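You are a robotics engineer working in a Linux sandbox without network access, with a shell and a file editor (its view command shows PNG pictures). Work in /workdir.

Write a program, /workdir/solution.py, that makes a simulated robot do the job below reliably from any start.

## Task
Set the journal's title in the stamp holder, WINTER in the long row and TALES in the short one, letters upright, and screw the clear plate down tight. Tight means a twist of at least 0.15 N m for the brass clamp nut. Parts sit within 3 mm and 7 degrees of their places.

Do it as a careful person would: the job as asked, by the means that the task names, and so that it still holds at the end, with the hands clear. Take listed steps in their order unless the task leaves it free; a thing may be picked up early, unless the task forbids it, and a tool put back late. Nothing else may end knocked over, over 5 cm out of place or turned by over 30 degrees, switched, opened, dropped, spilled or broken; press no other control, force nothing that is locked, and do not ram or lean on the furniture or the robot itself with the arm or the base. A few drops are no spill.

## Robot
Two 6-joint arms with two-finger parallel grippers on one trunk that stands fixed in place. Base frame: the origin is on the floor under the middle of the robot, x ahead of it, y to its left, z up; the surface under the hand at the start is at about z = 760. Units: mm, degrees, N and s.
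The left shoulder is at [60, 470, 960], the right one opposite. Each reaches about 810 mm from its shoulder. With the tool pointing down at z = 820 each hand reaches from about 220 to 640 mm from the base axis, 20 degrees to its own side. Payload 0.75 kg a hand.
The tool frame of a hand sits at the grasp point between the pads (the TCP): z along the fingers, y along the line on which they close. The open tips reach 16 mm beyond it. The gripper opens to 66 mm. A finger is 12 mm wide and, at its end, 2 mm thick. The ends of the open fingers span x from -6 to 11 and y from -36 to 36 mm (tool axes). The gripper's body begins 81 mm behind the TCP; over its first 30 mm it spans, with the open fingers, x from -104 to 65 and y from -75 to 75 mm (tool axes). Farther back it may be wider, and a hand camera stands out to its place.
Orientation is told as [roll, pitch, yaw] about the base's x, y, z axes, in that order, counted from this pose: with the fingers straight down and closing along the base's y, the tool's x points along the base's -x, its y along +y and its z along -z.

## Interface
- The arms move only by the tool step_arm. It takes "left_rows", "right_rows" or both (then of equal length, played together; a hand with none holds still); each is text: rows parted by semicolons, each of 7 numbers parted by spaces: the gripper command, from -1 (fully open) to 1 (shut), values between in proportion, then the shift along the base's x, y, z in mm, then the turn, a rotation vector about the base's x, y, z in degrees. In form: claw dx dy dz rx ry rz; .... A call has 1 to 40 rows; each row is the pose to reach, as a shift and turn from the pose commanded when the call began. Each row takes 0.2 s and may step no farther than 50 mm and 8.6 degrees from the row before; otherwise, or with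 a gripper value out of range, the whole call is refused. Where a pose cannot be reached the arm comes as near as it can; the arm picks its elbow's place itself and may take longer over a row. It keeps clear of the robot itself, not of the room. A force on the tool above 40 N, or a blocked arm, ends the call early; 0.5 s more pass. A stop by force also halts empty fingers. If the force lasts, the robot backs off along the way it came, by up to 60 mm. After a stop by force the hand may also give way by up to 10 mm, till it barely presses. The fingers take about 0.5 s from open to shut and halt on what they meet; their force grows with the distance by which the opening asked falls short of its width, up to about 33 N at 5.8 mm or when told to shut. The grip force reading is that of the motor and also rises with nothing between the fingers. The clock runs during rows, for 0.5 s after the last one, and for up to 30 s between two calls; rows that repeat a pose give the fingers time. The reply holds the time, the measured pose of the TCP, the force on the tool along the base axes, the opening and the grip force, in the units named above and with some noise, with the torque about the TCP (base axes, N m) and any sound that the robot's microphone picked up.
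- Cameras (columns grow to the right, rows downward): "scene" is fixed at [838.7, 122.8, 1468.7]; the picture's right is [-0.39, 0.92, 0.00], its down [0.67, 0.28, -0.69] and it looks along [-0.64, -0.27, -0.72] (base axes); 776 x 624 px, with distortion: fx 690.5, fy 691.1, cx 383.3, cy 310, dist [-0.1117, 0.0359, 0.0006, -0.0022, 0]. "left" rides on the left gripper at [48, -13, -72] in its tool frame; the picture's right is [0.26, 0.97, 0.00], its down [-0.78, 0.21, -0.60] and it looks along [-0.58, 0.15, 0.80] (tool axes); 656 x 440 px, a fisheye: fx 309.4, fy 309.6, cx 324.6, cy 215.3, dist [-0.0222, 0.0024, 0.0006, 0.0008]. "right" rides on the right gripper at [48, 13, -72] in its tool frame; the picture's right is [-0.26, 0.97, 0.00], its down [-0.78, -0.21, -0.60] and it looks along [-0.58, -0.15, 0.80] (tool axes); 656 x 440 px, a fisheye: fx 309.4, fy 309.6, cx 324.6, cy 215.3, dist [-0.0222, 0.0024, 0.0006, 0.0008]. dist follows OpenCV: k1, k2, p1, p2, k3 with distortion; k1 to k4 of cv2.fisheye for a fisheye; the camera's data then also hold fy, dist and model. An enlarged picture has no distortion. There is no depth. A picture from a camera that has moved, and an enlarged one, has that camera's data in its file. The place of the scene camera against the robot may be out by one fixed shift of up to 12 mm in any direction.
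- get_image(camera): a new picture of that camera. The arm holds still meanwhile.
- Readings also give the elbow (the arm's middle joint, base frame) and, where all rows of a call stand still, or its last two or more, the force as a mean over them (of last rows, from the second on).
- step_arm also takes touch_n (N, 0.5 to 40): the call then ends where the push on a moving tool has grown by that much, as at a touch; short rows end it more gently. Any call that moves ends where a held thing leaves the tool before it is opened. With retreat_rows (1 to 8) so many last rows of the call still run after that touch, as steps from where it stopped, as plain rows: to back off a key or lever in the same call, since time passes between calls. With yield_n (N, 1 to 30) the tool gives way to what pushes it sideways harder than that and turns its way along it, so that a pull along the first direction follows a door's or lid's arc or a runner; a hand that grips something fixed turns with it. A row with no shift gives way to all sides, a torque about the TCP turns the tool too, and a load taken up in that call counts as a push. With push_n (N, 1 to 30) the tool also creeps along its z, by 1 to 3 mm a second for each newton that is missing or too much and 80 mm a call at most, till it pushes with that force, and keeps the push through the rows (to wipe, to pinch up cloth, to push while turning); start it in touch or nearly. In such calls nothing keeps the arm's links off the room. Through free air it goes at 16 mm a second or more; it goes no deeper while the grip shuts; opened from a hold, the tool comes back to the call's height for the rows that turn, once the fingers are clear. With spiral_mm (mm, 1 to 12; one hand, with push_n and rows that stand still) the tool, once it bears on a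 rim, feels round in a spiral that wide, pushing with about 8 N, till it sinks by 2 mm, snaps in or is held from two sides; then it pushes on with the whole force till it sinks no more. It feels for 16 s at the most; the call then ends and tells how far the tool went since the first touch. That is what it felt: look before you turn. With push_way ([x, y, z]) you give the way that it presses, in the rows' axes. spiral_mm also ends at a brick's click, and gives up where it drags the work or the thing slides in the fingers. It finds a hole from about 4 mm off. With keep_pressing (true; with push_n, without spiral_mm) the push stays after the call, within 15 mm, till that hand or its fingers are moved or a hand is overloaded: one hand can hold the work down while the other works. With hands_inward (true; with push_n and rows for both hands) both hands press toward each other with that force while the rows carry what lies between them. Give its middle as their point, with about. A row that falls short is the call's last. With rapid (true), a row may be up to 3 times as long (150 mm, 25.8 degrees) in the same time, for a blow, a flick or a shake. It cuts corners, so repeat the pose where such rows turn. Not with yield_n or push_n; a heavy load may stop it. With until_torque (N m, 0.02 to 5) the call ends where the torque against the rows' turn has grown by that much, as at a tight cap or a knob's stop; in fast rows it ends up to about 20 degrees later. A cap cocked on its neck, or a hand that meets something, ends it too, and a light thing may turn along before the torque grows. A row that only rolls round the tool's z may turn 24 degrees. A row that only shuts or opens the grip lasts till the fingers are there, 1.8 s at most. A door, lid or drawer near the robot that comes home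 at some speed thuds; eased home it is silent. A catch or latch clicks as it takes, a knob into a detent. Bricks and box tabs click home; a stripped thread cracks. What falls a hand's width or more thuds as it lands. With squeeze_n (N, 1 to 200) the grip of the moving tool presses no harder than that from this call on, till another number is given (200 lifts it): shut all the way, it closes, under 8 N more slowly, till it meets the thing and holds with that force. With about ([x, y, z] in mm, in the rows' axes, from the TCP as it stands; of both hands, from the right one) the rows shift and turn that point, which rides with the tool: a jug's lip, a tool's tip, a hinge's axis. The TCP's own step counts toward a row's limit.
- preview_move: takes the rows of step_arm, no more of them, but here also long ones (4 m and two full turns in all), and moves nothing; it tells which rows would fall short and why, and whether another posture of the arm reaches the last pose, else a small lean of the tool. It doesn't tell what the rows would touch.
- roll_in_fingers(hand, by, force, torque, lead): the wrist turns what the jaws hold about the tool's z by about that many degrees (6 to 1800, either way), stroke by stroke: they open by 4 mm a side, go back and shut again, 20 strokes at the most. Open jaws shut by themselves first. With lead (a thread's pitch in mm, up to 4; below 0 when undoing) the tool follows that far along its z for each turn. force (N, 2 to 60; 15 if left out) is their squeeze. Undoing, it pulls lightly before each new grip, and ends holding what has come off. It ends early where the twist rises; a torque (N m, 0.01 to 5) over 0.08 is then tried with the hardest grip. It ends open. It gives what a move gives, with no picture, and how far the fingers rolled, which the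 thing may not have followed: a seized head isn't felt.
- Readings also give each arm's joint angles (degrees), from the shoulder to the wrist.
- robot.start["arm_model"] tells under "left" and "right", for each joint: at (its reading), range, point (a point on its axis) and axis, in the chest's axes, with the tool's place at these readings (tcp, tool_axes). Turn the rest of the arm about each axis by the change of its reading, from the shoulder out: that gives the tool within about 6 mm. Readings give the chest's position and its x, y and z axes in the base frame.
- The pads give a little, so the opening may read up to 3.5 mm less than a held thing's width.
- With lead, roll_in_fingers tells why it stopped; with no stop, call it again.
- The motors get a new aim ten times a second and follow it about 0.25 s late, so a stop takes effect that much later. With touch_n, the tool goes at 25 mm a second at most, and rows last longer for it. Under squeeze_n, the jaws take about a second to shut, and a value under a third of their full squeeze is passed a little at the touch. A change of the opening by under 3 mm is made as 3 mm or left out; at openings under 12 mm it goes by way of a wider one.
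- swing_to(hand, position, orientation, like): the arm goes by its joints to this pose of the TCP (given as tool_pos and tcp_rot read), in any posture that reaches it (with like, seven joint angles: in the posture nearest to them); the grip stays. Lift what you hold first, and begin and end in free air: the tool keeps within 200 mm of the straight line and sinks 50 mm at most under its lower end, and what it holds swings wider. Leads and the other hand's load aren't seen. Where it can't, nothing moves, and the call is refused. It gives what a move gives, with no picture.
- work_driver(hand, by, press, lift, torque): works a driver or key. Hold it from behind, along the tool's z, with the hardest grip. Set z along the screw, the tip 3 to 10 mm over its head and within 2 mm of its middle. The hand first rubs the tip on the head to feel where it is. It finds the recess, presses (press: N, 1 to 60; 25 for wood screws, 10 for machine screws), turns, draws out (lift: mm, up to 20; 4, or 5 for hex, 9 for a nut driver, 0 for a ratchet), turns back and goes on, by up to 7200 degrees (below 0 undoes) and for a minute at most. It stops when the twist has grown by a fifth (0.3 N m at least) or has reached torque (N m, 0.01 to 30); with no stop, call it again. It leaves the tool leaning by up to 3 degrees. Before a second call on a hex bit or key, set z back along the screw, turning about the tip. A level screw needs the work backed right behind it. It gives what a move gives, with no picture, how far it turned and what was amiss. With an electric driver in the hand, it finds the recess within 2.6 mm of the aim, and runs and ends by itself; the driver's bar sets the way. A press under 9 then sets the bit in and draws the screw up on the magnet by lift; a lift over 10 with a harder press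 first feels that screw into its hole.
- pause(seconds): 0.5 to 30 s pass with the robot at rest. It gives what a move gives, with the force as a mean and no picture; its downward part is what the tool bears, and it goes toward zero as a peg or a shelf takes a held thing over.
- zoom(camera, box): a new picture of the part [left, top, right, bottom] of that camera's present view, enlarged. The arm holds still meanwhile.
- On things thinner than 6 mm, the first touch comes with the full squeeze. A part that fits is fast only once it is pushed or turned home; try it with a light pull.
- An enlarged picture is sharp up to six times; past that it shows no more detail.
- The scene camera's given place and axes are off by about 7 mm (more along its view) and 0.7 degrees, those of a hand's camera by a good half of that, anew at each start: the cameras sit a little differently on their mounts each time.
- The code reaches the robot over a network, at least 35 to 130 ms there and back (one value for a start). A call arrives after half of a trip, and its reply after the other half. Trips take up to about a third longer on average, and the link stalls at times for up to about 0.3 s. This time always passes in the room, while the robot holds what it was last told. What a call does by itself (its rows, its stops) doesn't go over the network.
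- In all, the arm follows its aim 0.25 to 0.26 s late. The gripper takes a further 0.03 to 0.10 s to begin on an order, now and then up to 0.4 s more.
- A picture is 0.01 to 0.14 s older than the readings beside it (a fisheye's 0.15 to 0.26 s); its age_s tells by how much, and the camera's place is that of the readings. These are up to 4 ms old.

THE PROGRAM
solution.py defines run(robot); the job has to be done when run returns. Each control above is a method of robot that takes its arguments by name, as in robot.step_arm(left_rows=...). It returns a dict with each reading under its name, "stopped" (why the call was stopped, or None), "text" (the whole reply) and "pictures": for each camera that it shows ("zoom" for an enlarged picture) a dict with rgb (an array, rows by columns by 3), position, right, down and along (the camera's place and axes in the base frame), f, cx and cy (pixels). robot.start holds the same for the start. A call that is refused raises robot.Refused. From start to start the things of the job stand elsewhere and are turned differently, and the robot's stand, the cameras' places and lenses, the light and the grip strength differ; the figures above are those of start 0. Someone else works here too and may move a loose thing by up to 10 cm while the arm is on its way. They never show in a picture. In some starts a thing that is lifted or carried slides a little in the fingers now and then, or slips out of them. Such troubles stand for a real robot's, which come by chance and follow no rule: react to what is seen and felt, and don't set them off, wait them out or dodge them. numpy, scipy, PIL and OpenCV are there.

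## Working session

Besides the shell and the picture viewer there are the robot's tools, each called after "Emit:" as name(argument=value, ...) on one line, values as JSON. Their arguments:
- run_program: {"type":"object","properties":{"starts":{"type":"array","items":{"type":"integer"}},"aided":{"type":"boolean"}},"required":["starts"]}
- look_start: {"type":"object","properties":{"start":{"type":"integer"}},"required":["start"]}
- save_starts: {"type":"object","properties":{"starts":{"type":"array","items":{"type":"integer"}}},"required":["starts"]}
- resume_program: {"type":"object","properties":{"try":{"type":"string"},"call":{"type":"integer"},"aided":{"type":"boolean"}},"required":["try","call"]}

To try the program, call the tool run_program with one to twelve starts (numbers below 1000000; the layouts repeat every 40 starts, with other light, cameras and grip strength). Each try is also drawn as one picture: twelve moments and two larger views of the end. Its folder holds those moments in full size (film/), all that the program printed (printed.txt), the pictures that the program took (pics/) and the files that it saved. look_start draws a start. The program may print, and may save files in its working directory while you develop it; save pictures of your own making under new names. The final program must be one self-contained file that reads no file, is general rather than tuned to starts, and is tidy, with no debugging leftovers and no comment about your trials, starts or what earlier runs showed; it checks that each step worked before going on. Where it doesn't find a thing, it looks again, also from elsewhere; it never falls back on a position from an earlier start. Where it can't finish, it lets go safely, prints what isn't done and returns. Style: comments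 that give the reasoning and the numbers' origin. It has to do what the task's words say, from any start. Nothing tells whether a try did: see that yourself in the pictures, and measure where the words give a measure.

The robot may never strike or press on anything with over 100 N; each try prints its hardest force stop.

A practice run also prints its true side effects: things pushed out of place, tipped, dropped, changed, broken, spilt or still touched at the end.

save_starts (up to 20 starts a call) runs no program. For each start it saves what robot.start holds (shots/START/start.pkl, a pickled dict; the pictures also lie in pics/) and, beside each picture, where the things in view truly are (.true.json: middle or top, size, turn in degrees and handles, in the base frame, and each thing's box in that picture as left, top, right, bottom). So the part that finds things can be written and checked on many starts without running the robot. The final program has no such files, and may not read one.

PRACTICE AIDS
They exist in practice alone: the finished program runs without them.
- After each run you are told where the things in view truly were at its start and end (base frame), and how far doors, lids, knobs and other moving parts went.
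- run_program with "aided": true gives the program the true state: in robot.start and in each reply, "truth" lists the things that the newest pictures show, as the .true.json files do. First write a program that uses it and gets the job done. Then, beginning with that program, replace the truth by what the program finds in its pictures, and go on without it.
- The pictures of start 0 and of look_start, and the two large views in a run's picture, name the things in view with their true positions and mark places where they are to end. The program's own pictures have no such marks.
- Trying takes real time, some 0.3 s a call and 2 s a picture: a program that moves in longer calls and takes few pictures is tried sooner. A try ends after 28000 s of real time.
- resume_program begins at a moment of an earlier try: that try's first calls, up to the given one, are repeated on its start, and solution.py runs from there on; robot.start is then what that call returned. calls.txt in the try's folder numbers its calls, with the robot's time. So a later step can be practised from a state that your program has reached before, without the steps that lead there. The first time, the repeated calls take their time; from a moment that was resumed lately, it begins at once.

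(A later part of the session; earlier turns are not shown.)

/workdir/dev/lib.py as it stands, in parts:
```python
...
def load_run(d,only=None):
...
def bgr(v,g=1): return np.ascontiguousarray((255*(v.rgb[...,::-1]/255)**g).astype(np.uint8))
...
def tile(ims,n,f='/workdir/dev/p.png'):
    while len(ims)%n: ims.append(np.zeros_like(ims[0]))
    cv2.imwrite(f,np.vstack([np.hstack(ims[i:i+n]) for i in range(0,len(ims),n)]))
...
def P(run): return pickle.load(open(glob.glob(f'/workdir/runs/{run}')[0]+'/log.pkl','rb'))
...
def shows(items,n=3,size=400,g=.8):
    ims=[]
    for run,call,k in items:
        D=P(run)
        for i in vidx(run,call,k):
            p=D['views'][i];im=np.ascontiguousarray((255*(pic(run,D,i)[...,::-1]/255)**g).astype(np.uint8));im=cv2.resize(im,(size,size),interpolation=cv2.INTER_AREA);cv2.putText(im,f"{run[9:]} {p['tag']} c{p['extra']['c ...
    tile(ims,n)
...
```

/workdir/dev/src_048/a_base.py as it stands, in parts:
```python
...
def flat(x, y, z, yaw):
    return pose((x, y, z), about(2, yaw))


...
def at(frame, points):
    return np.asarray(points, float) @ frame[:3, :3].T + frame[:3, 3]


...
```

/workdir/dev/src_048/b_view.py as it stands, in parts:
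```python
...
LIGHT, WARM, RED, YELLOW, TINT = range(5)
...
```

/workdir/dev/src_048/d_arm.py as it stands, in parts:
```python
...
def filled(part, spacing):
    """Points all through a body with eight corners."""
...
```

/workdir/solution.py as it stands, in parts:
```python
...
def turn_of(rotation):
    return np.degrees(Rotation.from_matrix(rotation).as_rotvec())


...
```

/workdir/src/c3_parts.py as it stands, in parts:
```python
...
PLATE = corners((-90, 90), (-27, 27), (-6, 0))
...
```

Emit:
run_program(starts=[542,636,673,607,664,602,616,635,629,250])

```text
start 542: the program ran to its end; ended at 2139 s after 1147 calls; force stops 0; side effects: none; picture: runs/054_start542/film.png
truly, at the start (base frame, mm): letter a stamp middle [466.0, 103.0, 787.0], turned -90.0 degrees; letter e stamp middle [466.0, 35.0, 787.0], turned -90.0 degrees; letter e stamp middle [498.0, 15.0, 781.0], turned -144.0 degrees; letter i stamp middle [420.0, 103.0, 787.0], turned -90.0 degrees; letter l stamp middle [420.0, 69.0, 787.0], turned -90.0 degrees; letter n stamp middle [542.0, 21.0, 781.0], turned -41.0 degrees; letter r stamp middle [374.0, 103.0, 787.0], turned -90.0 degrees; letter s stamp middle [374.0, 69.0, 787.0], turned -90.0 degrees; letter t stamp middle [374.0, 35.0, 787.0], turned -90.0 degrees; letter t stamp middle [374.0, 1.0, 787.0], turned -90.0 degrees; letter w stamp middle [374.0, -33.0, 787.0], turned -90.0 degrees; clear clamp plate middle [420.0, -435.0, 779.0], turned -96.0 degrees; brass clamp nut middle [358.0, -393.0, 775.0], turned -96.0 degrees; brass clamp nut middle [517.0, -458.0, 767.0], turned 141.0 degrees; stamp holder middle [490.0, -190.0, 793.0], turned -90.0 degrees; letter o stamp middle [420.0, 1.0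, 787.0], turned -90.0 degrees
truly, at the end (base frame, mm): letter a stamp middle [477.0, -171.0, 789.0], turned -94.0 degrees; letter e stamp middle [510.0, -216.0, 789.0], turned -94.0 degrees; letter e stamp middle [475.0, -206.0, 789.0], turned -94.0 degrees; letter i stamp middle [514.0, -165.0, 789.0], turned -94.0 degrees; letter l stamp middle [476.0, -188.0, 789.0], turned -94.0 degrees; letter n stamp middle [512.0, -183.0, 789.0], turned -94.0 degrees; letter r stamp middle [509.0, -233.0, 789.0], turned -94.0 degrees; letter s stamp middle [474.0, -223.0, 789.0], turned -94.0 degrees; letter t stamp middle [478.0, -154.0, 789.0], turned -94.0 degrees; letter t stamp middle [512.0, -199.0, 789.0], turned -94.0 degrees; letter w stamp middle [515.0, -148.0, 789.0], turned -94.0 degrees; clear clamp plate middle [493.0, -189.0, 813.0], turned 86.0 degrees; brass clamp nut middle [489.0, -265.0, 823.0], turned -127.0 degrees; brass clamp nut middle [499.0, -114.0, 822.0], turned -42.0 degrees; small parts board middle [392.0, -431.0, 768.0], turned -96.0 degrees; stamp holder middle [494.0, -190.0, 793.0], turned -94.0 degrees
truly, parts that move: journal cover turns from 0 (shut) to 192 (open) degrees: -0 at the start, -0 to -0 on the way, -0 at the end
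The title is set, and clamped with 0.25 and 0.37 N m.

start 636: the program ran to its end; ended at 7678 s after 3135 calls; force stops 0; side effects: none; picture: runs/054_start636/film.png
truly, at the start (base frame, mm): letter a stamp middle [446.0, 151.0, 781.0], turned -98.0 degrees; letter e stamp middle [416.0, 135.0, 787.0], turned -90.0 degrees; letter e stamp middle [470.0, 203.0, 781.0], turned -67.0 degrees; letter i stamp middle [370.0, 203.0, 787.0], turned -90.0 degrees; letter l stamp middle [370.0, 169.0, 787.0], turned -90.0 degrees; letter n stamp middle [488.0, 101.0, 781.0], turned 82.0 degrees; letter r stamp middle [324.0, 203.0, 787.0], turned -90.0 degrees; letter s stamp middle [324.0, 169.0, 787.0], turned -90.0 degrees; letter t stamp middle [324.0, 135.0, 787.0], turned -90.0 degrees; letter t stamp middle [324.0, 101.0, 787.0], turned -90.0 degrees; letter w stamp middle [324.0, 67.0, 787.0], turned -90.0 degrees; clear clamp plate middle [388.0, -325.0, 779.0], turned -90.0 degrees; brass clamp nut middle [322.0, -290.0, 775.0], turned -90.0 degrees; brass clamp nut middle [457.0, -285.0, 767.0], turned -2.0 degrees; letter d stamp middle [416.0, 169.0, 787.0], turned -90.0 degrees; stamp holder middle [440.0, -90.0, 793.0], turned -90.0 degrees
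truly, at the end (base frame, mm): letter a stamp middle [408.0, -79.0, 789.0], turned -82.0 degrees; letter e stamp middle [413.0, -114.0, 789.0], turned -82.0 degrees; letter e stamp middle [450.0, -118.0, 789.0], turned -82.0 degrees; letter i stamp middle [443.0, -66.0, 789.0], turned -82.0 degrees; letter l stamp middle [410.0, -96.0, 789.0], turned -82.0 degrees; letter n stamp middle [445.0, -84.0, 789.0], turned -82.0 degrees; letter r stamp middle [452.0, -135.0, 789.0], turned -82.0 degrees; letter s stamp middle [415.0, -131.0, 789.0], turned -83.0 degrees; letter t stamp middle [406.0, -63.0, 789.0], turned -81.0 degrees; letter t stamp middle [448.0, -100.0, 789.0], turned -82.0 degrees; letter w stamp middle [440.0, -50.0, 789.0], turned -82.0 degrees; clear clamp plate middle [388.0, -325.0, 779.0], turned -90.0 degrees; brass clamp nut middle [322.0, -290.0, 775.0], turned -90.0 degrees; brass clamp nut middle [457.0, -285.0, 767.0], turned -2.0 degrees; small parts board middle [360.0, -325.0, 768.0], turned -90.0 degrees; letter d stamp middle [416.0, 169.0, 787.0], turned -90.0 degrees
truly, parts that move: journal cover turns from 0 (shut) to 192 (open) degrees: -0 at the start, -0 to -0 on the way, -0 at the end; front leaf of the bethlehem card turns from 0 (shut) to 180 (open) degrees: -0 at the start, -0 to -0 on the way, -0 at the end; front leaf of the blue best-wishes card turns from 0 (shut) to 180 (open) degrees: -0 at the start, -0 to -0 on the way, -0 at the end; front leaf of the birthday card turns from 0 (shut) to 180 (open) degrees: -0 at the start, -0 to -0 on the way, -0 at the end
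Trouble: no stamp was found, or could be reached, for I.
Trouble: no stamp was found, or could be reached, for I.
Trouble: the clear plate was not found.
Trouble: the clear plate was not found.
Trouble: the clear plate was not found.
Trouble: the clear plate is not where it should be.
Trouble: the clear plate is not where it should be.
Trouble: the clear plate was not found.
Trouble: the clear plate was not found.
Trouble: the clear plate was not found.
Trouble: the clear plate was not found.
Not done: laying the plate on, screwing it down.

start 673: the program ran to its end; ended at 2667 s after 1400 calls; force stops 0; side effects: none; picture: runs/054_start673/film.png
truly, at the start (base frame, mm): letter a stamp middle [416.0, 203.0, 787.0], turned -90.0 degrees; letter e stamp middle [469.0, 132.0, 781.0], turned -101.0 degrees; letter e stamp middle [461.0, 105.0, 781.0], turned 92.0 degrees; letter i stamp middle [370.0, 203.0, 787.0], turned -90.0 degrees; letter l stamp middle [446.0, 211.0, 781.0], turned 71.0 degrees; letter n stamp middle [370.0, 135.0, 787.0], turned -90.0 degrees; letter r stamp middle [324.0, 203.0, 787.0], turned -90.0 degrees; letter s stamp middle [324.0, 169.0, 787.0], turned -90.0 degrees; letter t stamp middle [500.0, 114.0, 781.0], turned -40.0 degrees; letter t stamp middle [324.0, 101.0, 787.0], turned -90.0 degrees; letter w stamp middle [349.0, -19.0, 781.0], turned -24.0 degrees; clear clamp plate middle [393.0, -320.0, 779.0], turned -88.0 degrees; brass clamp nut middle [474.0, -328.0, 767.0], turned -157.0 degrees; brass clamp nut middle [309.0, -307.0, 775.0], turned -31.0 degrees; letter d stamp middle [416.0, 169.0, 787.0], turned -90.0 degrees; letter o stamp middle [370.0, 101.0, 787.0], turned -90.0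 degrees
truly, at the end (base frame, mm): letter a stamp middle [409.0, -81.0, 789.0], turned -83.0 degrees; letter e stamp middle [451.0, -119.0, 789.0], turned -83.0 degrees; letter e stamp middle [414.0, -115.0, 789.0], turned -83.0 degrees; letter i stamp middle [444.0, -68.0, 789.0], turned -83.0 degrees; letter l stamp middle [412.0, -98.0, 789.0], turned -83.0 degrees; letter n stamp middle [447.0, -85.0, 789.0], turned -83.0 degrees; letter r stamp middle [453.0, -136.0, 789.0], turned -83.0 degrees; letter s stamp middle [416.0, -132.0, 789.0], turned -83.0 degrees; letter t stamp middle [407.0, -64.0, 789.0], turned -84.0 degrees; letter t stamp middle [449.0, -102.0, 789.0], turned -83.0 degrees; letter w stamp middle [442.0, -51.0, 789.0], turned -83.0 degrees; clear clamp plate middle [429.0, -96.0, 813.0], turned 97.0 degrees; brass clamp nut middle [420.0, -20.0, 822.0], turned 15.0 degrees; brass clamp nut middle [439.0, -171.0, 824.0], turned -50.0 degrees; small parts board middle [365.0, -321.0, 768.0], turned -88.0 degrees; letter d stamp middle [416.0, 169.0, 787.0], turned -90.0 degrees
truly, parts that move: journal cover turns from 0 (shut) to 192 (open) degrees: -0 at the start, -0 to -0 on the way, -0 at the end; front leaf of the bethlehem card turns from 0 (shut) to 180 (open) degrees: -0 at the start, -0 to -0 on the way, -0 at the end; front leaf of the blue best-wishes card turns from 0 (shut) to 180 (open) degrees: -0 at the start, -0 to -0 on the way, -0 at the end
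The title is set, and clamped with 0.27 and 0.27 N m.

start 607: the program ran to its end; ended at 2157 s after 1179 calls; force stops 0; side effects: none; picture: runs/054_start607/film.png
truly, at the start (base frame, mm): letter a stamp middle [416.0, 153.0, 787.0], turned -90.0 degrees; letter e stamp middle [465.0, 119.0, 767.0], turned 180.0 degrees; letter e stamp middle [416.0, 51.0, 787.0], turned -90.0 degrees; letter i stamp middle [370.0, 153.0, 787.0], turned -90.0 degrees; letter l stamp middle [370.0, 119.0, 787.0], turned -90.0 degrees; letter n stamp middle [370.0, 85.0, 787.0], turned -90.0 degrees; letter r stamp middle [324.0, 153.0, 787.0], turned -90.0 degrees; letter s stamp middle [471.0, 54.0, 781.0], turned 67.0 degrees; letter t stamp middle [448.0, 178.0, 781.0], turned 12.0 degrees; letter t stamp middle [324.0, 51.0, 787.0], turned -90.0 degrees; letter w stamp middle [324.0, 17.0, 787.0], turned -90.0 degrees; clear clamp plate middle [374.0, -364.0, 779.0], turned -96.0 degrees; brass clamp nut middle [447.0, -400.0, 767.0], turned -168.0 degrees; brass clamp nut middle [317.0, -349.0, 775.0], turned -141.0 degrees; letter o stamp middle [370.0, 51.0, 787.0], turned -90.0 degrees; letter p stamp middle [370.0, 17.0, 787.0], turned -90.0 degrees
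truly, at the end (base frame, mm): letter a stamp middle [427.0, -124.0, 789.0], turned -95.0 degrees; letter e stamp middle [424.0, -159.0, 789.0], turned -95.0 degrees; letter e stamp middle [458.0, -171.0, 789.0], turned -95.0 degrees; letter i stamp middle [463.0, -119.0, 789.0], turned -95.0 degrees; letter l stamp middle [425.0, -142.0, 789.0], turned -95.0 degrees; letter n stamp middle [462.0, -136.0, 789.0], turned -95.0 degrees; letter r stamp middle [457.0, -188.0, 789.0], turned -95.0 degrees; letter s stamp middle [422.0, -176.0, 789.0], turned -95.0 degrees; letter t stamp middle [428.0, -107.0, 789.0], turned -95.0 degrees; letter t stamp middle [460.0, -153.0, 789.0], turned -95.0 degrees; letter w stamp middle [465.0, -102.0, 789.0], turned -95.0 degrees; clear clamp plate middle [443.0, -143.0, 813.0], turned -95.0 degrees; brass clamp nut middle [450.0, -68.0, 823.0], turned 107.0 degrees; brass clamp nut middle [436.0, -219.0, 823.0], turned -71.0 degrees; small parts board middle [346.0, -360.0, 768.0], turned -96.0 degrees; stamp holder middle [443.0, -143.0, 793.0], turned -95.0 degrees
truly, parts that move: journal cover turns from 0 (shut) to 192 (open) degrees: -0 at the start, -0 to -0 on the way, -0 at the end; third journal page turns from 0 (shut) to 178 (open) degrees: -0 at the start, -0 to -0 on the way, -0 at the end; front leaf of the bethlehem card turns from 0 (shut) to 180 (open) degrees: -0 at the start, -0 to -0 on the way, -0 at the end; front leaf of the blue best-wishes card turns from 0 (shut) to 180 (open) degrees: -0 at the start, -0 to -0 on the way, -0 at the end; front leaf of the birthday card turns from 0 (shut) to 180 (open) degrees: -0 at the start, -0 to -0 on the way, -0 at the end
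The title is set, and clamped with 0.25 and 0.31 N m.

start 664: the program ran to its end; ended at 2249 s after 1214 calls; force stops 0; side effects: none; picture: runs/054_start664/film.png
truly, at the start (base frame, mm): letter a stamp middle [445.0, 149.0, 781.0], turned 99.0 degrees; letter e stamp middle [473.0, 80.0, 781.0], turned 155.0 degrees; letter e stamp middle [416.0, 51.0, 787.0], turned -90.0 degrees; letter i stamp middle [370.0, 153.0, 787.0], turned -90.0 degrees; letter l stamp middle [370.0, 119.0, 787.0], turned -90.0 degrees; letter n stamp middle [370.0, 85.0, 787.0], turned -90.0 degrees; letter r stamp middle [324.0, 153.0, 787.0], turned -90.0 degrees; letter s stamp middle [324.0, 119.0, 787.0], turned -90.0 degrees; letter t stamp middle [324.0, 85.0, 787.0], turned -90.0 degrees; letter t stamp middle [324.0, 51.0, 787.0], turned -90.0 degrees; letter w stamp middle [306.0, -40.0, 767.0], turned 78.0 degrees; clear clamp plate middle [388.0, -375.0, 779.0], turned -90.0 degrees; brass clamp nut middle [308.0, -333.0, 775.0], turned 141.0 degrees; brass clamp nut middle [316.0, -432.0, 775.0], turned -5.0 degrees; stamp holder middle [440.0, -140.0, 793.0], turned -90.0 degrees; letter p stamp middle [370.0, 17.0, 787.0], turned -90.0 degrees
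truly, at the end (base frame, mm): letter a stamp middle [423.0, -122.0, 789.0], turned -92.0 degrees; letter e stamp middle [422.0, -157.0, 789.0], turned -92.0 degrees; letter e stamp middle [458.0, -166.0, 789.0], turned -92.0 degrees; letter i stamp middle [460.0, -115.0, 789.0], turned -92.0 degrees; letter l stamp middle [423.0, -139.0, 789.0], turned -92.0 degrees; letter n stamp middle [459.0, -132.0, 789.0], turned -92.0 degrees; letter r stamp middle [458.0, -183.0, 789.0], turned -92.0 degrees; letter s stamp middle [422.0, -173.0, 789.0], turned -92.0 degrees; letter t stamp middle [458.0, -149.0, 789.0], turned -92.0 degrees; letter t stamp middle [424.0, -105.0, 789.0], turned -92.0 degrees; letter w stamp middle [460.0, -98.0, 789.0], turned -92.0 degrees; clear clamp plate middle [440.0, -139.0, 813.0], turned 88.0 degrees; brass clamp nut middle [438.0, -216.0, 823.0], turned 100.0 degrees; brass clamp nut middle [444.0, -64.0, 822.0], turned -167.0 degrees; small parts board middle [360.0, -375.0, 768.0], turned -90.0 degrees; pink journaling card middle [512.0, 495.0, 760.0], turned -93.0 degrees
truly, parts that move: journal cover turns from 0 (shut) to 192 (open) degrees: -0 at the start, -0 to -0 on the way, -0 at the end; third journal page turns from 0 (shut) to 178 (open) degrees: -0 at the start, -0 to -0 on the way, -0 at the end; front leaf of the bethlehem card turns from 0 (shut) to 180 (open) degrees: -0 at the start, -0 to -0 on the way, -0 at the end; front leaf of the blue best-wishes card turns from 0 (shut) to 180 (open) degrees: -0 at the start, -0 to -0 on the way, -0 at the end
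The title is set, and clamped with 0.26 and 0.30 N m.

start 602: the program ran to its end; ended at 2275 s after 1231 calls; force stops 0; side effects: none; picture: runs/054_start602/film.png
truly, at the start (base frame, mm): letter a stamp middle [412.0, 162.0, 787.0], turned -85.0 degrees; letter e stamp middle [417.0, 94.0, 787.0], turned -85.0 degrees; letter e stamp middle [420.0, 60.0, 787.0], turned -85.0 degrees; letter i stamp middle [366.0, 159.0, 787.0], turned -85.0 degrees; letter l stamp middle [475.0, 52.0, 781.0], turned -162.0 degrees; letter n stamp middle [372.0, 91.0, 787.0], turned -85.0 degrees; letter r stamp middle [320.0, 155.0, 787.0], turned -85.0 degrees; letter s stamp middle [323.0, 121.0, 787.0], turned -85.0 degrees; letter t stamp middle [326.0, 87.0, 787.0], turned -85.0 degrees; letter t stamp middle [328.0, 53.0, 787.0], turned -85.0 degrees; letter w stamp middle [318.0, -12.0, 781.0], turned 8.0 degrees; clear clamp plate middle [387.0, -355.0, 779.0], turned -88.0 degrees; brass clamp nut middle [460.0, -359.0, 767.0], turned -91.0 degrees; brass clamp nut middle [317.0, -442.0, 775.0], turned 80.0 degrees; stamp holder middle [440.0, -140.0, 793.0], turned -90.0 degrees; letter p stamp middle [377.0, 23.0, 787.0], turned -85.0 degrees
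truly, at the end (base frame, mm): letter a stamp middle [416.0, -121.0, 789.0], turned -90.0 degrees; letter e stamp middle [453.0, -164.0, 789.0], turned -89.0 degrees; letter e stamp middle [417.0, -156.0, 789.0], turned -89.0 degrees; letter i stamp middle [453.0, -113.0, 789.0], turned -89.0 degrees; letter l stamp middle [417.0, -139.0, 789.0], turned -89.0 degrees; letter n stamp middle [453.0, -129.0, 789.0], turned -90.0 degrees; letter r stamp middle [453.0, -181.0, 789.0], turned -89.0 degrees; letter s stamp middle [417.0, -173.0, 789.0], turned -90.0 degrees; letter t stamp middle [417.0, -104.0, 789.0], turned -90.0 degrees; letter t stamp middle [453.0, -147.0, 789.0], turned -89.0 degrees; letter w stamp middle [453.0, -95.0, 789.0], turned -90.0 degrees; clear clamp plate middle [434.0, -138.0, 813.0], turned 90.0 degrees; brass clamp nut middle [434.0, -62.0, 823.0], turned 175.0 degrees; brass clamp nut middle [436.0, -214.0, 823.0], turned 150.0 degrees; small parts board middle [359.0, -357.0, 768.0], turned -88.0 degrees; letter d stamp middle [415.0, 128.0, 787.0], turned -85.0 degrees
truly, parts that move: journal cover turns from 0 (shut) to 192 (open) degrees: -0 at the start, -0 to -0 on the way, -0 at the end; third journal page turns from 0 (shut) to 178 (open) degrees: -0 at the start, -0 to -0 on the way, -0 at the end; front leaf of the bethlehem card turns from 0 (shut) to 180 (open) degrees: -0 at the start, -0 to -0 on the way, -0 at the end; front leaf of the blue holy night card turns from 0 (shut) to 180 (open) degrees: 0.1 at the start, 0.1 to 0.1 on the way, 0.1 at the end; front leaf of the blue best-wishes card turns from 0 (shut) to 180 (open) degrees: -0 at the start, -0 to -0 on the way, -0 at the end; front leaf of the birthday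 card turns from 0 (shut) to 180 (open) degrees: -0 at the start, -0 to -0 on the way, -0 at the end
The title is set, and clamped with 0.25 and 0.30 N m.

start 616: the program ran to its end; ended at 1882 s after 989 calls; force stops 0; side effects: none; picture: runs/054_start616/film.png
truly, at the start (base frame, mm): letter a stamp middle [416.0, 53.0, 787.0], turned -90.0 degrees; letter e stamp middle [416.0, -15.0, 787.0], turned -90.0 degrees; letter e stamp middle [416.0, -49.0, 787.0], turned -90.0 degrees; letter i stamp middle [370.0, 53.0, 787.0], turned -90.0 degrees; letter l stamp middle [370.0, 19.0, 787.0], turned -90.0 degrees; letter n stamp middle [445.0, 30.0, 781.0], turned 103.0 degrees; letter r stamp middle [460.0, -22.0, 781.0], turned -90.0 degrees; letter s stamp middle [324.0, 19.0, 787.0], turned -90.0 degrees; letter t stamp middle [324.0, -15.0, 787.0], turned -90.0 degrees; letter t stamp middle [324.0, -49.0, 787.0], turned -90.0 degrees; letter w stamp middle [324.0, -83.0, 787.0], turned -90.0 degrees; clear clamp plate middle [390.0, -472.0, 779.0], turned -88.0 degrees; brass clamp nut middle [323.0, -439.0, 775.0], turned -88.0 degrees; brass clamp nut middle [334.0, -545.0, 775.0], turned 128.0 degrees; letter d stamp middle [416.0, 19.0, 787.0], turned -90.0 degrees; letter o stamp middle [370.0, -49.0, 787.0], turned -90.0 degrees
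truly, at the end (base frame, mm): letter a stamp middle [424.0, -223.0, 789.0], turned -91.0 degrees; letter e stamp middle [423.0, -257.0, 789.0], turned -91.0 degrees; letter e stamp middle [459.0, -266.0, 789.0], turned -91.0 degrees; letter i stamp middle [459.0, -215.0, 789.0], turned -91.0 degrees; letter l stamp middle [423.0, -240.0, 789.0], turned -91.0 degrees; letter n stamp middle [459.0, -232.0, 789.0], turned -91.0 degrees; letter r stamp middle [458.0, -284.0, 789.0], turned -91.0 degrees; letter s stamp middle [423.0, -274.0, 789.0], turned -91.0 degrees; letter t stamp middle [424.0, -206.0, 789.0], turned -91.0 degrees; letter t stamp middle [459.0, -249.0, 789.0], turned -91.0 degrees; letter w stamp middle [460.0, -198.0, 789.0], turned -91.0 degrees; clear clamp plate middle [441.0, -240.0, 813.0], turned 89.0 degrees; brass clamp nut middle [440.0, -316.0, 823.0], turned -116.0 degrees; brass clamp nut middle [443.0, -164.0, 823.0], turned 84.0 degrees; small parts board middle [362.0, -473.0, 768.0], turned -88.0 degrees; stamp holder middle [441.0, -240.0, 793.0], turned -91.0 degrees
truly, parts that move: journal cover turns from 0 (shut) to 192 (open) degrees: -0 at the start, -0 to -0 on the way, -0 at the end; front leaf of the bethlehem card turns from 0 (shut) to 180 (open) degrees: -0 at the start, -0 to -0 on the way, -0 at the end; flap of the cream envelope turns from 0 (shut) to 180 (open) degrees: 0.3 at the start, 0.3 to 0.3 on the way, 0.3 at the end
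The title is set, and clamped with 0.26 and 0.32 N m.

start 635: the program ran to its end; ended at 2321 s after 1223 calls; force stops 0; side effects: none; picture: runs/054_start635/film.png
truly, at the start (base frame, mm): letter a stamp middle [393.0, 105.0, 787.0], turned -91.0 degrees; letter e stamp middle [392.0, 37.0, 787.0], turned -91.0 degrees; letter e stamp middle [392.0, 3.0, 787.0], turned -91.0 degrees; letter i stamp middle [347.0, 105.0, 787.0], turned -91.0 degrees; letter l stamp middle [450.0, 49.0, 767.0], turned -80.0 degrees; letter n stamp middle [498.0, 8.0, 781.0], turned -92.0 degrees; letter r stamp middle [301.0, 106.0, 787.0], turned -91.0 degrees; letter s stamp middle [300.0, 72.0, 787.0], turned -91.0 degrees; letter t stamp middle [300.0, 38.0, 787.0], turned -91.0 degrees; letter t stamp middle [300.0, 4.0, 787.0], turned -91.0 degrees; letter w stamp middle [308.0, -61.0, 781.0], turned -92.0 degrees; clear clamp plate middle [388.0, -425.0, 779.0], turned -90.0 degrees; brass clamp nut middle [465.0, -484.0, 767.0], turned -100.0 degrees; brass clamp nut middle [318.0, -442.0, 775.0], turned 78.0 degrees; letter d stamp middle [392.0, 71.0, 787.0], turned -91.0 degrees; letter o stamp middle [346.0, 3.0, 787.0], turned -91.0 degrees
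truly, at the end (base frame, mm): letter a stamp middle [422.0, -172.0, 789.0], turned -90.0 degrees; letter e stamp middle [421.0, -207.0, 789.0], turned -90.0 degrees; letter e stamp middle [458.0, -216.0, 789.0], turned -90.0 degrees; letter i stamp middle [458.0, -164.0, 789.0], turned -90.0 degrees; letter l stamp middle [422.0, -190.0, 789.0], turned -90.0 degrees; letter n stamp middle [458.0, -181.0, 789.0], turned -90.0 degrees; letter r stamp middle [457.0, -233.0, 789.0], turned -90.0 degrees; letter s stamp middle [421.0, -224.0, 789.0], turned -91.0 degrees; letter t stamp middle [422.0, -156.0, 789.0], turned -90.0 degrees; letter t stamp middle [458.0, -198.0, 789.0], turned -90.0 degrees; letter w stamp middle [458.0, -147.0, 789.0], turned -90.0 degrees; clear clamp plate middle [439.0, -190.0, 813.0], turned 89.0 degrees; brass clamp nut middle [440.0, -114.0, 822.0], turned 91.0 degrees; brass clamp nut middle [439.0, -266.0, 823.0], turned 24.0 degrees; small parts board middle [360.0, -425.0, 768.0], turned -90.0 degrees; stamp holder middle [440.0, -190.0, 793.0], turned -90.0 degrees
truly, parts that move: journal cover turns from 0 (shut) to 192 (open) degrees: -0 at the start, -0 to -0 on the way, -0 at the end; front leaf of the bethlehem card turns from 0 (shut) to 180 (open) degrees: -0 at the start, -0 to -0 on the way, -0 at the end; front leaf of the blue best-wishes card turns from 0 (shut) to 180 (open) degrees: -0 at the start, -0 to -0 on the way, -0 at the end
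Trouble: the right arm did not get there: stopped in row 8 (right hand): the held thing left the tool; the commanded pose is now the measured one.
The title is set, and clamped with 0.27 and 0.34 N m.

start 629: the program ran to its end; ended at 1900 s after 1017 calls; force stops 0; side effects: none; picture: runs/054_start629/film.png
truly, at the start (base frame, mm): letter a stamp middle [401.0, 60.0, 787.0], turned -90.0 degrees; letter e stamp middle [478.0, -21.0, 781.0], turned -59.0 degrees; letter e stamp middle [400.0, -42.0, 787.0], turned -90.0 degrees; letter i stamp middle [355.0, 60.0, 787.0], turned -90.0 degrees; letter l stamp middle [447.0, -35.0, 781.0], turned 142.0 degrees; letter n stamp middle [354.0, -8.0, 787.0], turned -90.0 degrees; letter r stamp middle [309.0, 61.0, 787.0], turned -90.0 degrees; letter s stamp middle [308.0, 27.0, 787.0], turned -90.0 degrees; letter t stamp middle [308.0, -7.0, 787.0], turned -90.0 degrees; letter t stamp middle [308.0, -41.0, 787.0], turned -90.0 degrees; letter w stamp middle [308.0, -75.0, 787.0], turned -90.0 degrees; clear clamp plate middle [402.0, -461.0, 779.0], turned -89.0 degrees; brass clamp nut middle [331.0, -447.0, 775.0], turned 136.0 degrees; brass clamp nut middle [337.0, -497.0, 775.0], turned -89.0 degrees; letter d stamp middle [400.0, 26.0, 787.0], turned -90.0 degrees; letter o stamp middle [354.0, -42.0, 787.0], turned -90.0 degrees
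truly, at the end (base frame, mm): letter a stamp middle [423.0, -226.0, 789.0], turned -91.0 degrees; letter e stamp middle [423.0, -260.0, 789.0], turned -91.0 degrees; letter e stamp middle [459.0, -269.0, 789.0], turned -91.0 degrees; letter i stamp middle [459.0, -218.0, 789.0], turned -91.0 degrees; letter l stamp middle [423.0, -243.0, 789.0], turned -91.0 degrees; letter n stamp middle [459.0, -235.0, 789.0], turned -91.0 degrees; letter r stamp middle [458.0, -287.0, 789.0], turned -92.0 degrees; letter s stamp middle [422.0, -278.0, 789.0], turned -91.0 degrees; letter t stamp middle [424.0, -209.0, 789.0], turned -91.0 degrees; letter t stamp middle [459.0, -252.0, 789.0], turned -91.0 degrees; letter w stamp middle [459.0, -201.0, 789.0], turned -91.0 degrees; clear clamp plate middle [440.0, -244.0, 813.0], turned 89.0 degrees; brass clamp nut middle [439.0, -319.0, 823.0], turned 79.0 degrees; brass clamp nut middle [442.0, -167.0, 822.0], turned 107.0 degrees; small parts board middle [374.0, -461.0, 768.0], turned -89.0 degrees; stamp holder middle [441.0, -243.0, 793.0], turned -91.0 degrees
truly, parts that move: journal cover turns from 0 (shut) to 192 (open) degrees: -0 at the start, -0 to -0 on the way, -0 at the end; third journal page turns from 0 (shut) to 178 (open) degrees: -0 at the start, -0 to -0 on the way, -0 at the end; front leaf of the bethlehem card turns from 0 (shut) to 180 (open) degrees: -0 at the start, -0 to -0 on the way, -0 at the end
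The title is set, and clamped with 0.21 and 0.28 N m.

start 250: the program ran to its end; ended at 2843 s after 1410 calls; force stops 0; side effects: none; picture: runs/054_start250/film.png
truly, at the start (base frame, mm): letter a stamp middle [406.0, 156.0, 787.0], turned -91.0 degrees; letter e stamp middle [405.0, 88.0, 787.0], turned -91.0 degrees; letter e stamp middle [493.0, 61.0, 781.0], turned -24.0 degrees; letter i stamp middle [360.0, 156.0, 787.0], turned -91.0 degrees; letter l stamp middle [360.0, 122.0, 787.0], turned -91.0 degrees; letter n stamp middle [450.0, 116.0, 781.0], turned 8.0 degrees; letter r stamp middle [453.0, 61.0, 767.0], turned -4.0 degrees; letter s stamp middle [314.0, 123.0, 787.0], turned -91.0 degrees; letter t stamp middle [481.0, 160.0, 781.0], turned -88.0 degrees; letter t stamp middle [313.0, 55.0, 787.0], turned -91.0 degrees; letter w stamp middle [312.0, 21.0, 787.0], turned -91.0 degrees; clear clamp plate middle [380.0, -351.0, 779.0], turned -90.0 degrees; brass clamp nut middle [309.0, -428.0, 775.0], turned 22.0 degrees; brass clamp nut middle [457.0, -386.0, 767.0], turned -23.0 degrees; stamp holder middle [440.0, -140.0, 793.0], turned -90.0 degrees; letter p stamp middle [358.0, 20.0, 787.0], turned -91.0 degrees
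truly, at the end (base frame, mm): letter a stamp middle [422.0, -124.0, 789.0], turned -90.0 degrees; letter e stamp middle [422.0, -159.0, 789.0], turned -90.0 degrees; letter e stamp middle [458.0, -167.0, 789.0], turned -90.0 degrees; letter i stamp middle [458.0, -116.0, 789.0], turned -90.0 degrees; letter l stamp middle [422.0, -141.0, 789.0], turned -90.0 degrees; letter n stamp middle [458.0, -133.0, 789.0], turned -90.0 degrees; letter r stamp middle [458.0, -184.0, 789.0], turned -90.0 degrees; letter s stamp middle [422.0, -176.0, 789.0], turned -90.0 degrees; letter t stamp middle [422.0, -107.0, 789.0], turned -90.0 degrees; letter t stamp middle [458.0, -150.0, 789.0], turned -90.0 degrees; letter w stamp middle [458.0, -99.0, 789.0], turned -90.0 degrees; clear clamp plate middle [439.0, -142.0, 813.0], turned 90.0 degrees; brass clamp nut middle [440.0, -217.0, 823.0], turned -5.0 degrees; brass clamp nut middle [440.0, -65.0, 822.0], turned 160.0 degrees; small parts board middle [352.0, -351.0, 768.0], turned -90.0 degrees; stamp holder middle [440.0, -141.0, 793.0], turned -90.0 degrees
truly, parts that move: journal cover turns from 0 (shut) to 192 (open) degrees: -0 at the start, -0 to -0 on the way, -0 at the end; third journal page turns from 0 (shut) to 178 (open) degrees: -0 at the start, -0 to -0 on the way, -0 at the end; front leaf of the bethlehem card turns from 0 (shut) to 180 (open) degrees: -0 at the start, -0 to -0 on the way, -0 at the end; front leaf of the blue best-wishes card turns from 0 (shut) to 180 (open) degrees: -0 at the start, -0 to -0 on the way, -0 at the end
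Trouble: the right arm did not get there: stopped in row 7 (right hand): the held thing left the tool; the commanded pose is now the measured one.
The title is set, and clamped with 0.22 and 0.19 N m.
```

```bash
cd /workdir/dev; cp solution_050.py ../solution.py; sed -n 726,747p ../solution.py; sed -n '/^def plan_view/,/^def within/p' ../solution.py | head -70;  sed -n '/def plate_near/,/def thread_plate/p' ../solution.py; python3 - <<'E'
from lib import *
D=P('054_start636')
for l in D['log']:
    if l[1] in('trouble',) or 'plate' in str(l[1]) and l[1]!='plate on' or l[1]=='begin' and l[2] in('survey','lay_plate'): print(*[f'{x[:3,3].round(1)}/{turn_of(x[:3,:3]).round(1)}' if isinstance(x,np.ndarray) and x.shape==(4,4) else np.round(x,2) if isinstance(x,(float,np.ndarray)) else x for x in l])
print(D['cast'])
E
```

```text
def plate_edges(view, frame):
    return outline(view, frame, PLATE, TINT, -1, 2)


def find_plate(views):
    """The plate, on the ribs of its board or flat on the table, by the step in tint round it."""
    def pattern(x, y):
        return np.gradient(cv2.GaussianBlur(np.float32(~within(x, y, 90, 27)), (0, 0), 0.8))

    fits = []
    for height in (TABLE + 19, TABLE + 3):
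        grid, maps, _ = plan_view(views, (400, -300), 330, 2.0, height)
        # Stronger steps count no more than the plate's own, of 0.03 a cell.
        slopes = np.clip(np.gradient(maps[RED]), -0.03, 0.03)
        frame, _ = best_match(grid, slopes, pattern, 96, range(0, 180, 2), cv2.TM_CCORR)
        fits.append(fit(views, raised(frame, 3), plate_edges, (4, 4, 4, 0.1, 0.1, 3), (5, 3, 1.5, 0.7)))
    frame, share, _ = max(fits, key=lambda result: result[1])
    return frame if share > 0.5 else None


def caught_plate(views, holder):
def plan_view(views, middle, half, step, height):
    """The views merged into one picture from above, of things at that height.

    Returns its grid of points, its LIGHT, WARM and RED (0 on the table),
    and where anything was seen. The steepest view of a spot counts most.
    """
    grid = level_grid(middle, half, step, height)
    maps, weights = np.zeros((3, *grid.shape[:2])), np.zeros(grid.shape[:2])
    for view in views:
        weight = view.shows(grid) * (view.depth(grid) > 15) * unit(view.eye - grid)[..., 2] ** 20
        light = np.log(np.maximum(view.values(LIGHT, grid), 12) / np.percentile(view.channels[LIGHT], 80))
        maps += weight * np.array([light] + [view.values(channel, grid) - view.arm.cast[channel]
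                                             for channel in (WARM, RED)])
        weights += weight
    return grid, (maps / np.maximum(weights, 1e-12)).astype(np.float32), weights > 1e-4


def best_match(grid, maps, pattern, half, yaws, method=cv2.TM_CCOEFF_NORMED):
    """Where a pattern correlates best with maps from above, as (pose, correlation).

    pattern(x, y) gives one array per map, for points up to half from its middle.
    """
    step = grid[0, 1, 0] - grid[0, 0, 0]
    margin = round(half / step)
    patch = level_grid((0, 0), margin * step, step, 0.0)
    padded = [np.pad(values, margin) for values in maps]
    # A faint chequer gives blank parts a defined (and low) correlation.
    padded = [np.float32(values + 0.02 * (np.indices(values.shape).sum(0) % 2)) for values in padded]
    best = None, -1
    for yaw in yaws:
        x, y, _ = np.moveaxis(patch @ about(2, yaw), -1, 0)
        scores = np.mean([cv2.matchTemplate(values, np.float32(template), method)
                          for values, template in zip(padded, pattern(x, y))], 0)
        place = np.unravel_index(scores.argmax(), scores.shape)
        if scores[place] > best[1]:
            best = flat(*grid[place], yaw), scores[place]
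    return best


def within(x, y, half_x, half_y):
    def plate_near(self, views, near):
        frame, share, count = fit(views, near, plate_edges, (4, 4, 4, 0.1, 0.1, 3), (6, 3, 1.5, 0.7))
        if share < 0.55 or count < 40:
            raise Trouble("the clear plate is not where it should be")
        return frame

    def look_at_ends(self, plate):
        self.right.opening = WIDE_OPEN
        return [view for x in (-60, 60) for heading in (-90, 90)
                for view in self.look_at(self.right, at(plate, (x, 0, 0)), 150, heading)]

    def take_plate(self, place):
        """Picks the plate up so that it can be put in that place; returns its pose in the hand."""
        arm = self.right
        if self.plate is None:
            raise Trouble("the clear plate was not found")
        # On the holder it has just been measured, and a stud keeps it in its place.
        if not self.covered:
            self.plate = self.plate_near(self.look_at_ends(self.plate), self.plate)
        # The tips pass under the plate if it lies on its ribs; on the table they must stay higher.
        higher, obstacles = max(0, TABLE + 1 + PLATE_DEPTH - self.plate[2, 3]), self.obstacles(self.plate)
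        choice = cheapest((effort(arm, grasp, raised(plate, higher + 3), obstacles)
                           + effort(arm, grasp, place, Obstacles([])), grasp, plate)
                          for grasp in PLATE_GRASPS for plate in (self.plate, self.plate @ flat(0, 0, 0, 180)))
        if choice is None:
            raise Trouble("the clear plate is out of reach")
        _, grasp, plate = choice
        arm.opening = grasp.opening
        arm.travel(raised(plate @ grasp.tool, 45))
        if not self.covered:
            self.plate_near([arm.look(BEHIND)], plate)
        self.plate = None
        gripped = raised(plate, higher)
        return self.take(arm, gripped, grasp, PLATE_DEPTH, [gripped]) @ pose((0, 0, -higher))

    def lay_plate(self):
        arm, place = self.right, pose((0, 0, PLATE_HIGH))
        held = self.take_plate(self.holder @ place)
        for _ in range(3):
            arm.travel(raised(self.holder @ place @ inverse(held), 40))
            view = arm.look(BEHIND)
            # If it is not to be seen, touch has to tell whether it has slid in the fingers.
            seen = held_plate(view, view.tool @ held)
            held = held if seen is None else inverse(view.tool) @ seen
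            self.follow_holder([arm.look(WIDE)])
            goal = self.holder @ place @ inverse(held)
            # The studs stand 17.5 mm over the stamps, and the plate's holes leave 2 mm round them.
            arm.settle(raised(goal, 27), held[:3, 3], 0.7, 0.3)
            left = arm.lower(goal)
            for radius in (2, 3.5):
                if left > 3:
                    arm.stir(radius)
                    left = arm.lower(goal)
            # Down, it reads under 2 mm too high; with one end on a stud, mostly 4 to 8 mm.
            if left <= 3:
                break
            arm.glide((raised(arm.aim, 20), 4))
        else:
            raise Trouble("the clear plate does not go over the studs")
        self.let_go(arm, WIDE_OPEN)
        self.find_holder(self.holder)
        if not self.covered:
            raise Trouble("the clear plate is not on the holder")

    def thread_plate(self):
3 begin survey 3.5 4.2
209 begin survey 90.5 544.0
924 trouble no stamp was found, or could be reached, for I
928 begin survey 1852.9 1911.0
1122 trouble no stamp was found, or could be reached, for I
1126 begin survey 1972.2 2434.9
1403 begin lay_plate 3023.2 3093.1
1403 trouble the clear plate was not found
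1406 begin survey 3023.2 3101.1
1614 begin lay_plate 3168.9 3665.6
1614 trouble the clear plate was not found
1618 begin survey 3168.9 3672.8
1837 begin lay_plate 4158.8 4268.8
1837 trouble the clear plate was not found
1840 begin survey 4158.8 4275.6
2039 begin lay_plate 4364.1 4806.9
2055 plate 0.65 356 [ 1.1  1.2 -4.8]/[ 0. -0. -0.]
2058 plate 0.54 64 [ 1.3 -0.7  0.9]/[ 0.  -0.   0.2]
2058 trouble the clear plate is not where it should be
2061 begin survey 4364.1 4854.6
2258 begin lay_plate 5273.2 5357.9
2273 plate 0.53 290 [ 1.2  0.4 -2.7]/[ 0. -0. -0.]
2273 trouble the clear plate is not where it should be
2277 begin survey 5273.2 5401.6
2469 begin lay_plate 5462.3 5896.2
2469 trouble the clear plate was not found
2473 begin survey 5462.3 5903.6
2679 begin lay_plate 5978.0 6445.2
2679 trouble the clear plate was not found
2682 begin survey 5978.0 6451.7
2901 begin lay_plate 6519.5 7048.1
2901 trouble the clear plate was not found
2904 begin survey 6519.5 7054.5
3131 begin lay_plate 7126.1 7665.5
3131 trouble the clear plate was not found
{'left': array([214.79,   0.28,   0.13,   0.  ,   0.51], dtype=float32), 'right': array([265.66,   0.01,   0.  ,   0.01,   0.  ], dtype=float32)}
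```

```bash
cd /workdir/dev; cat > t_q1.py <<'E'
from lib import *
D,A,V=load_run('054_start636',lambda i,p:p['tag'] in('scan','look_at_ends','take_plate'))
T=flat(388,-325,782,-90);ims=[]
V=[v for v in V if v.shows(at(T,filled(PLATE,10))).mean()>.4];print(len(V),[(v.index,v.tag[:4]) for v in V])
for v in [v for v in V if v.tag=='scan'][:6]+[v for v in V if v.tag!='scan'][:6]:
    t=v.channels[TINT]
    ims+=[cv2.resize(bgr(v),(210,210)),cv2.resize(cv2.applyColorMap(np.uint8(np.clip(t/1.5,0,1)*255),cv2.COLORMAP_JET),(210,210)),cv2.resize(cv2.applyColorMap(np.uint8(np.clip(v.channels[WARM]/.9,0,1)*255),cv2.COLORMAP_JET),(210,210))]
tile(ims,6)
E
python3 t_q1.py
```

```text
41 [(13, 'scan'), (14, 'scan'), (64, 'scan'), (69, 'scan'), (70, 'scan'), (169, 'scan'), (174, 'scan'), (224, 'scan'), (229, 'scan'), (230, 'scan'), (292, 'scan'), (293, 'scan'), (298, 'scan'), (351, 'scan'), (356, 'scan'), (357, 'scan'), (414, 'scan'), (419, 'scan'), (461, 'look'), (462, 'look'), (463, 'look'), (464, 'look'), (465, 'take'), (474, 'scan'), (479, 'scan'), (480, 'scan'), (522, 'look'), (523, 'look'), (524, 'look'), (525, 'look'), (535, 'scan'), (540, 'scan'), (590, 'scan'), (595, 'scan'), (596, 'scan'), (649, 'scan'), (650, 'scan'), (655, 'scan'), (711, 'scan'), (716, 'scan'), (717, 'scan')]
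```

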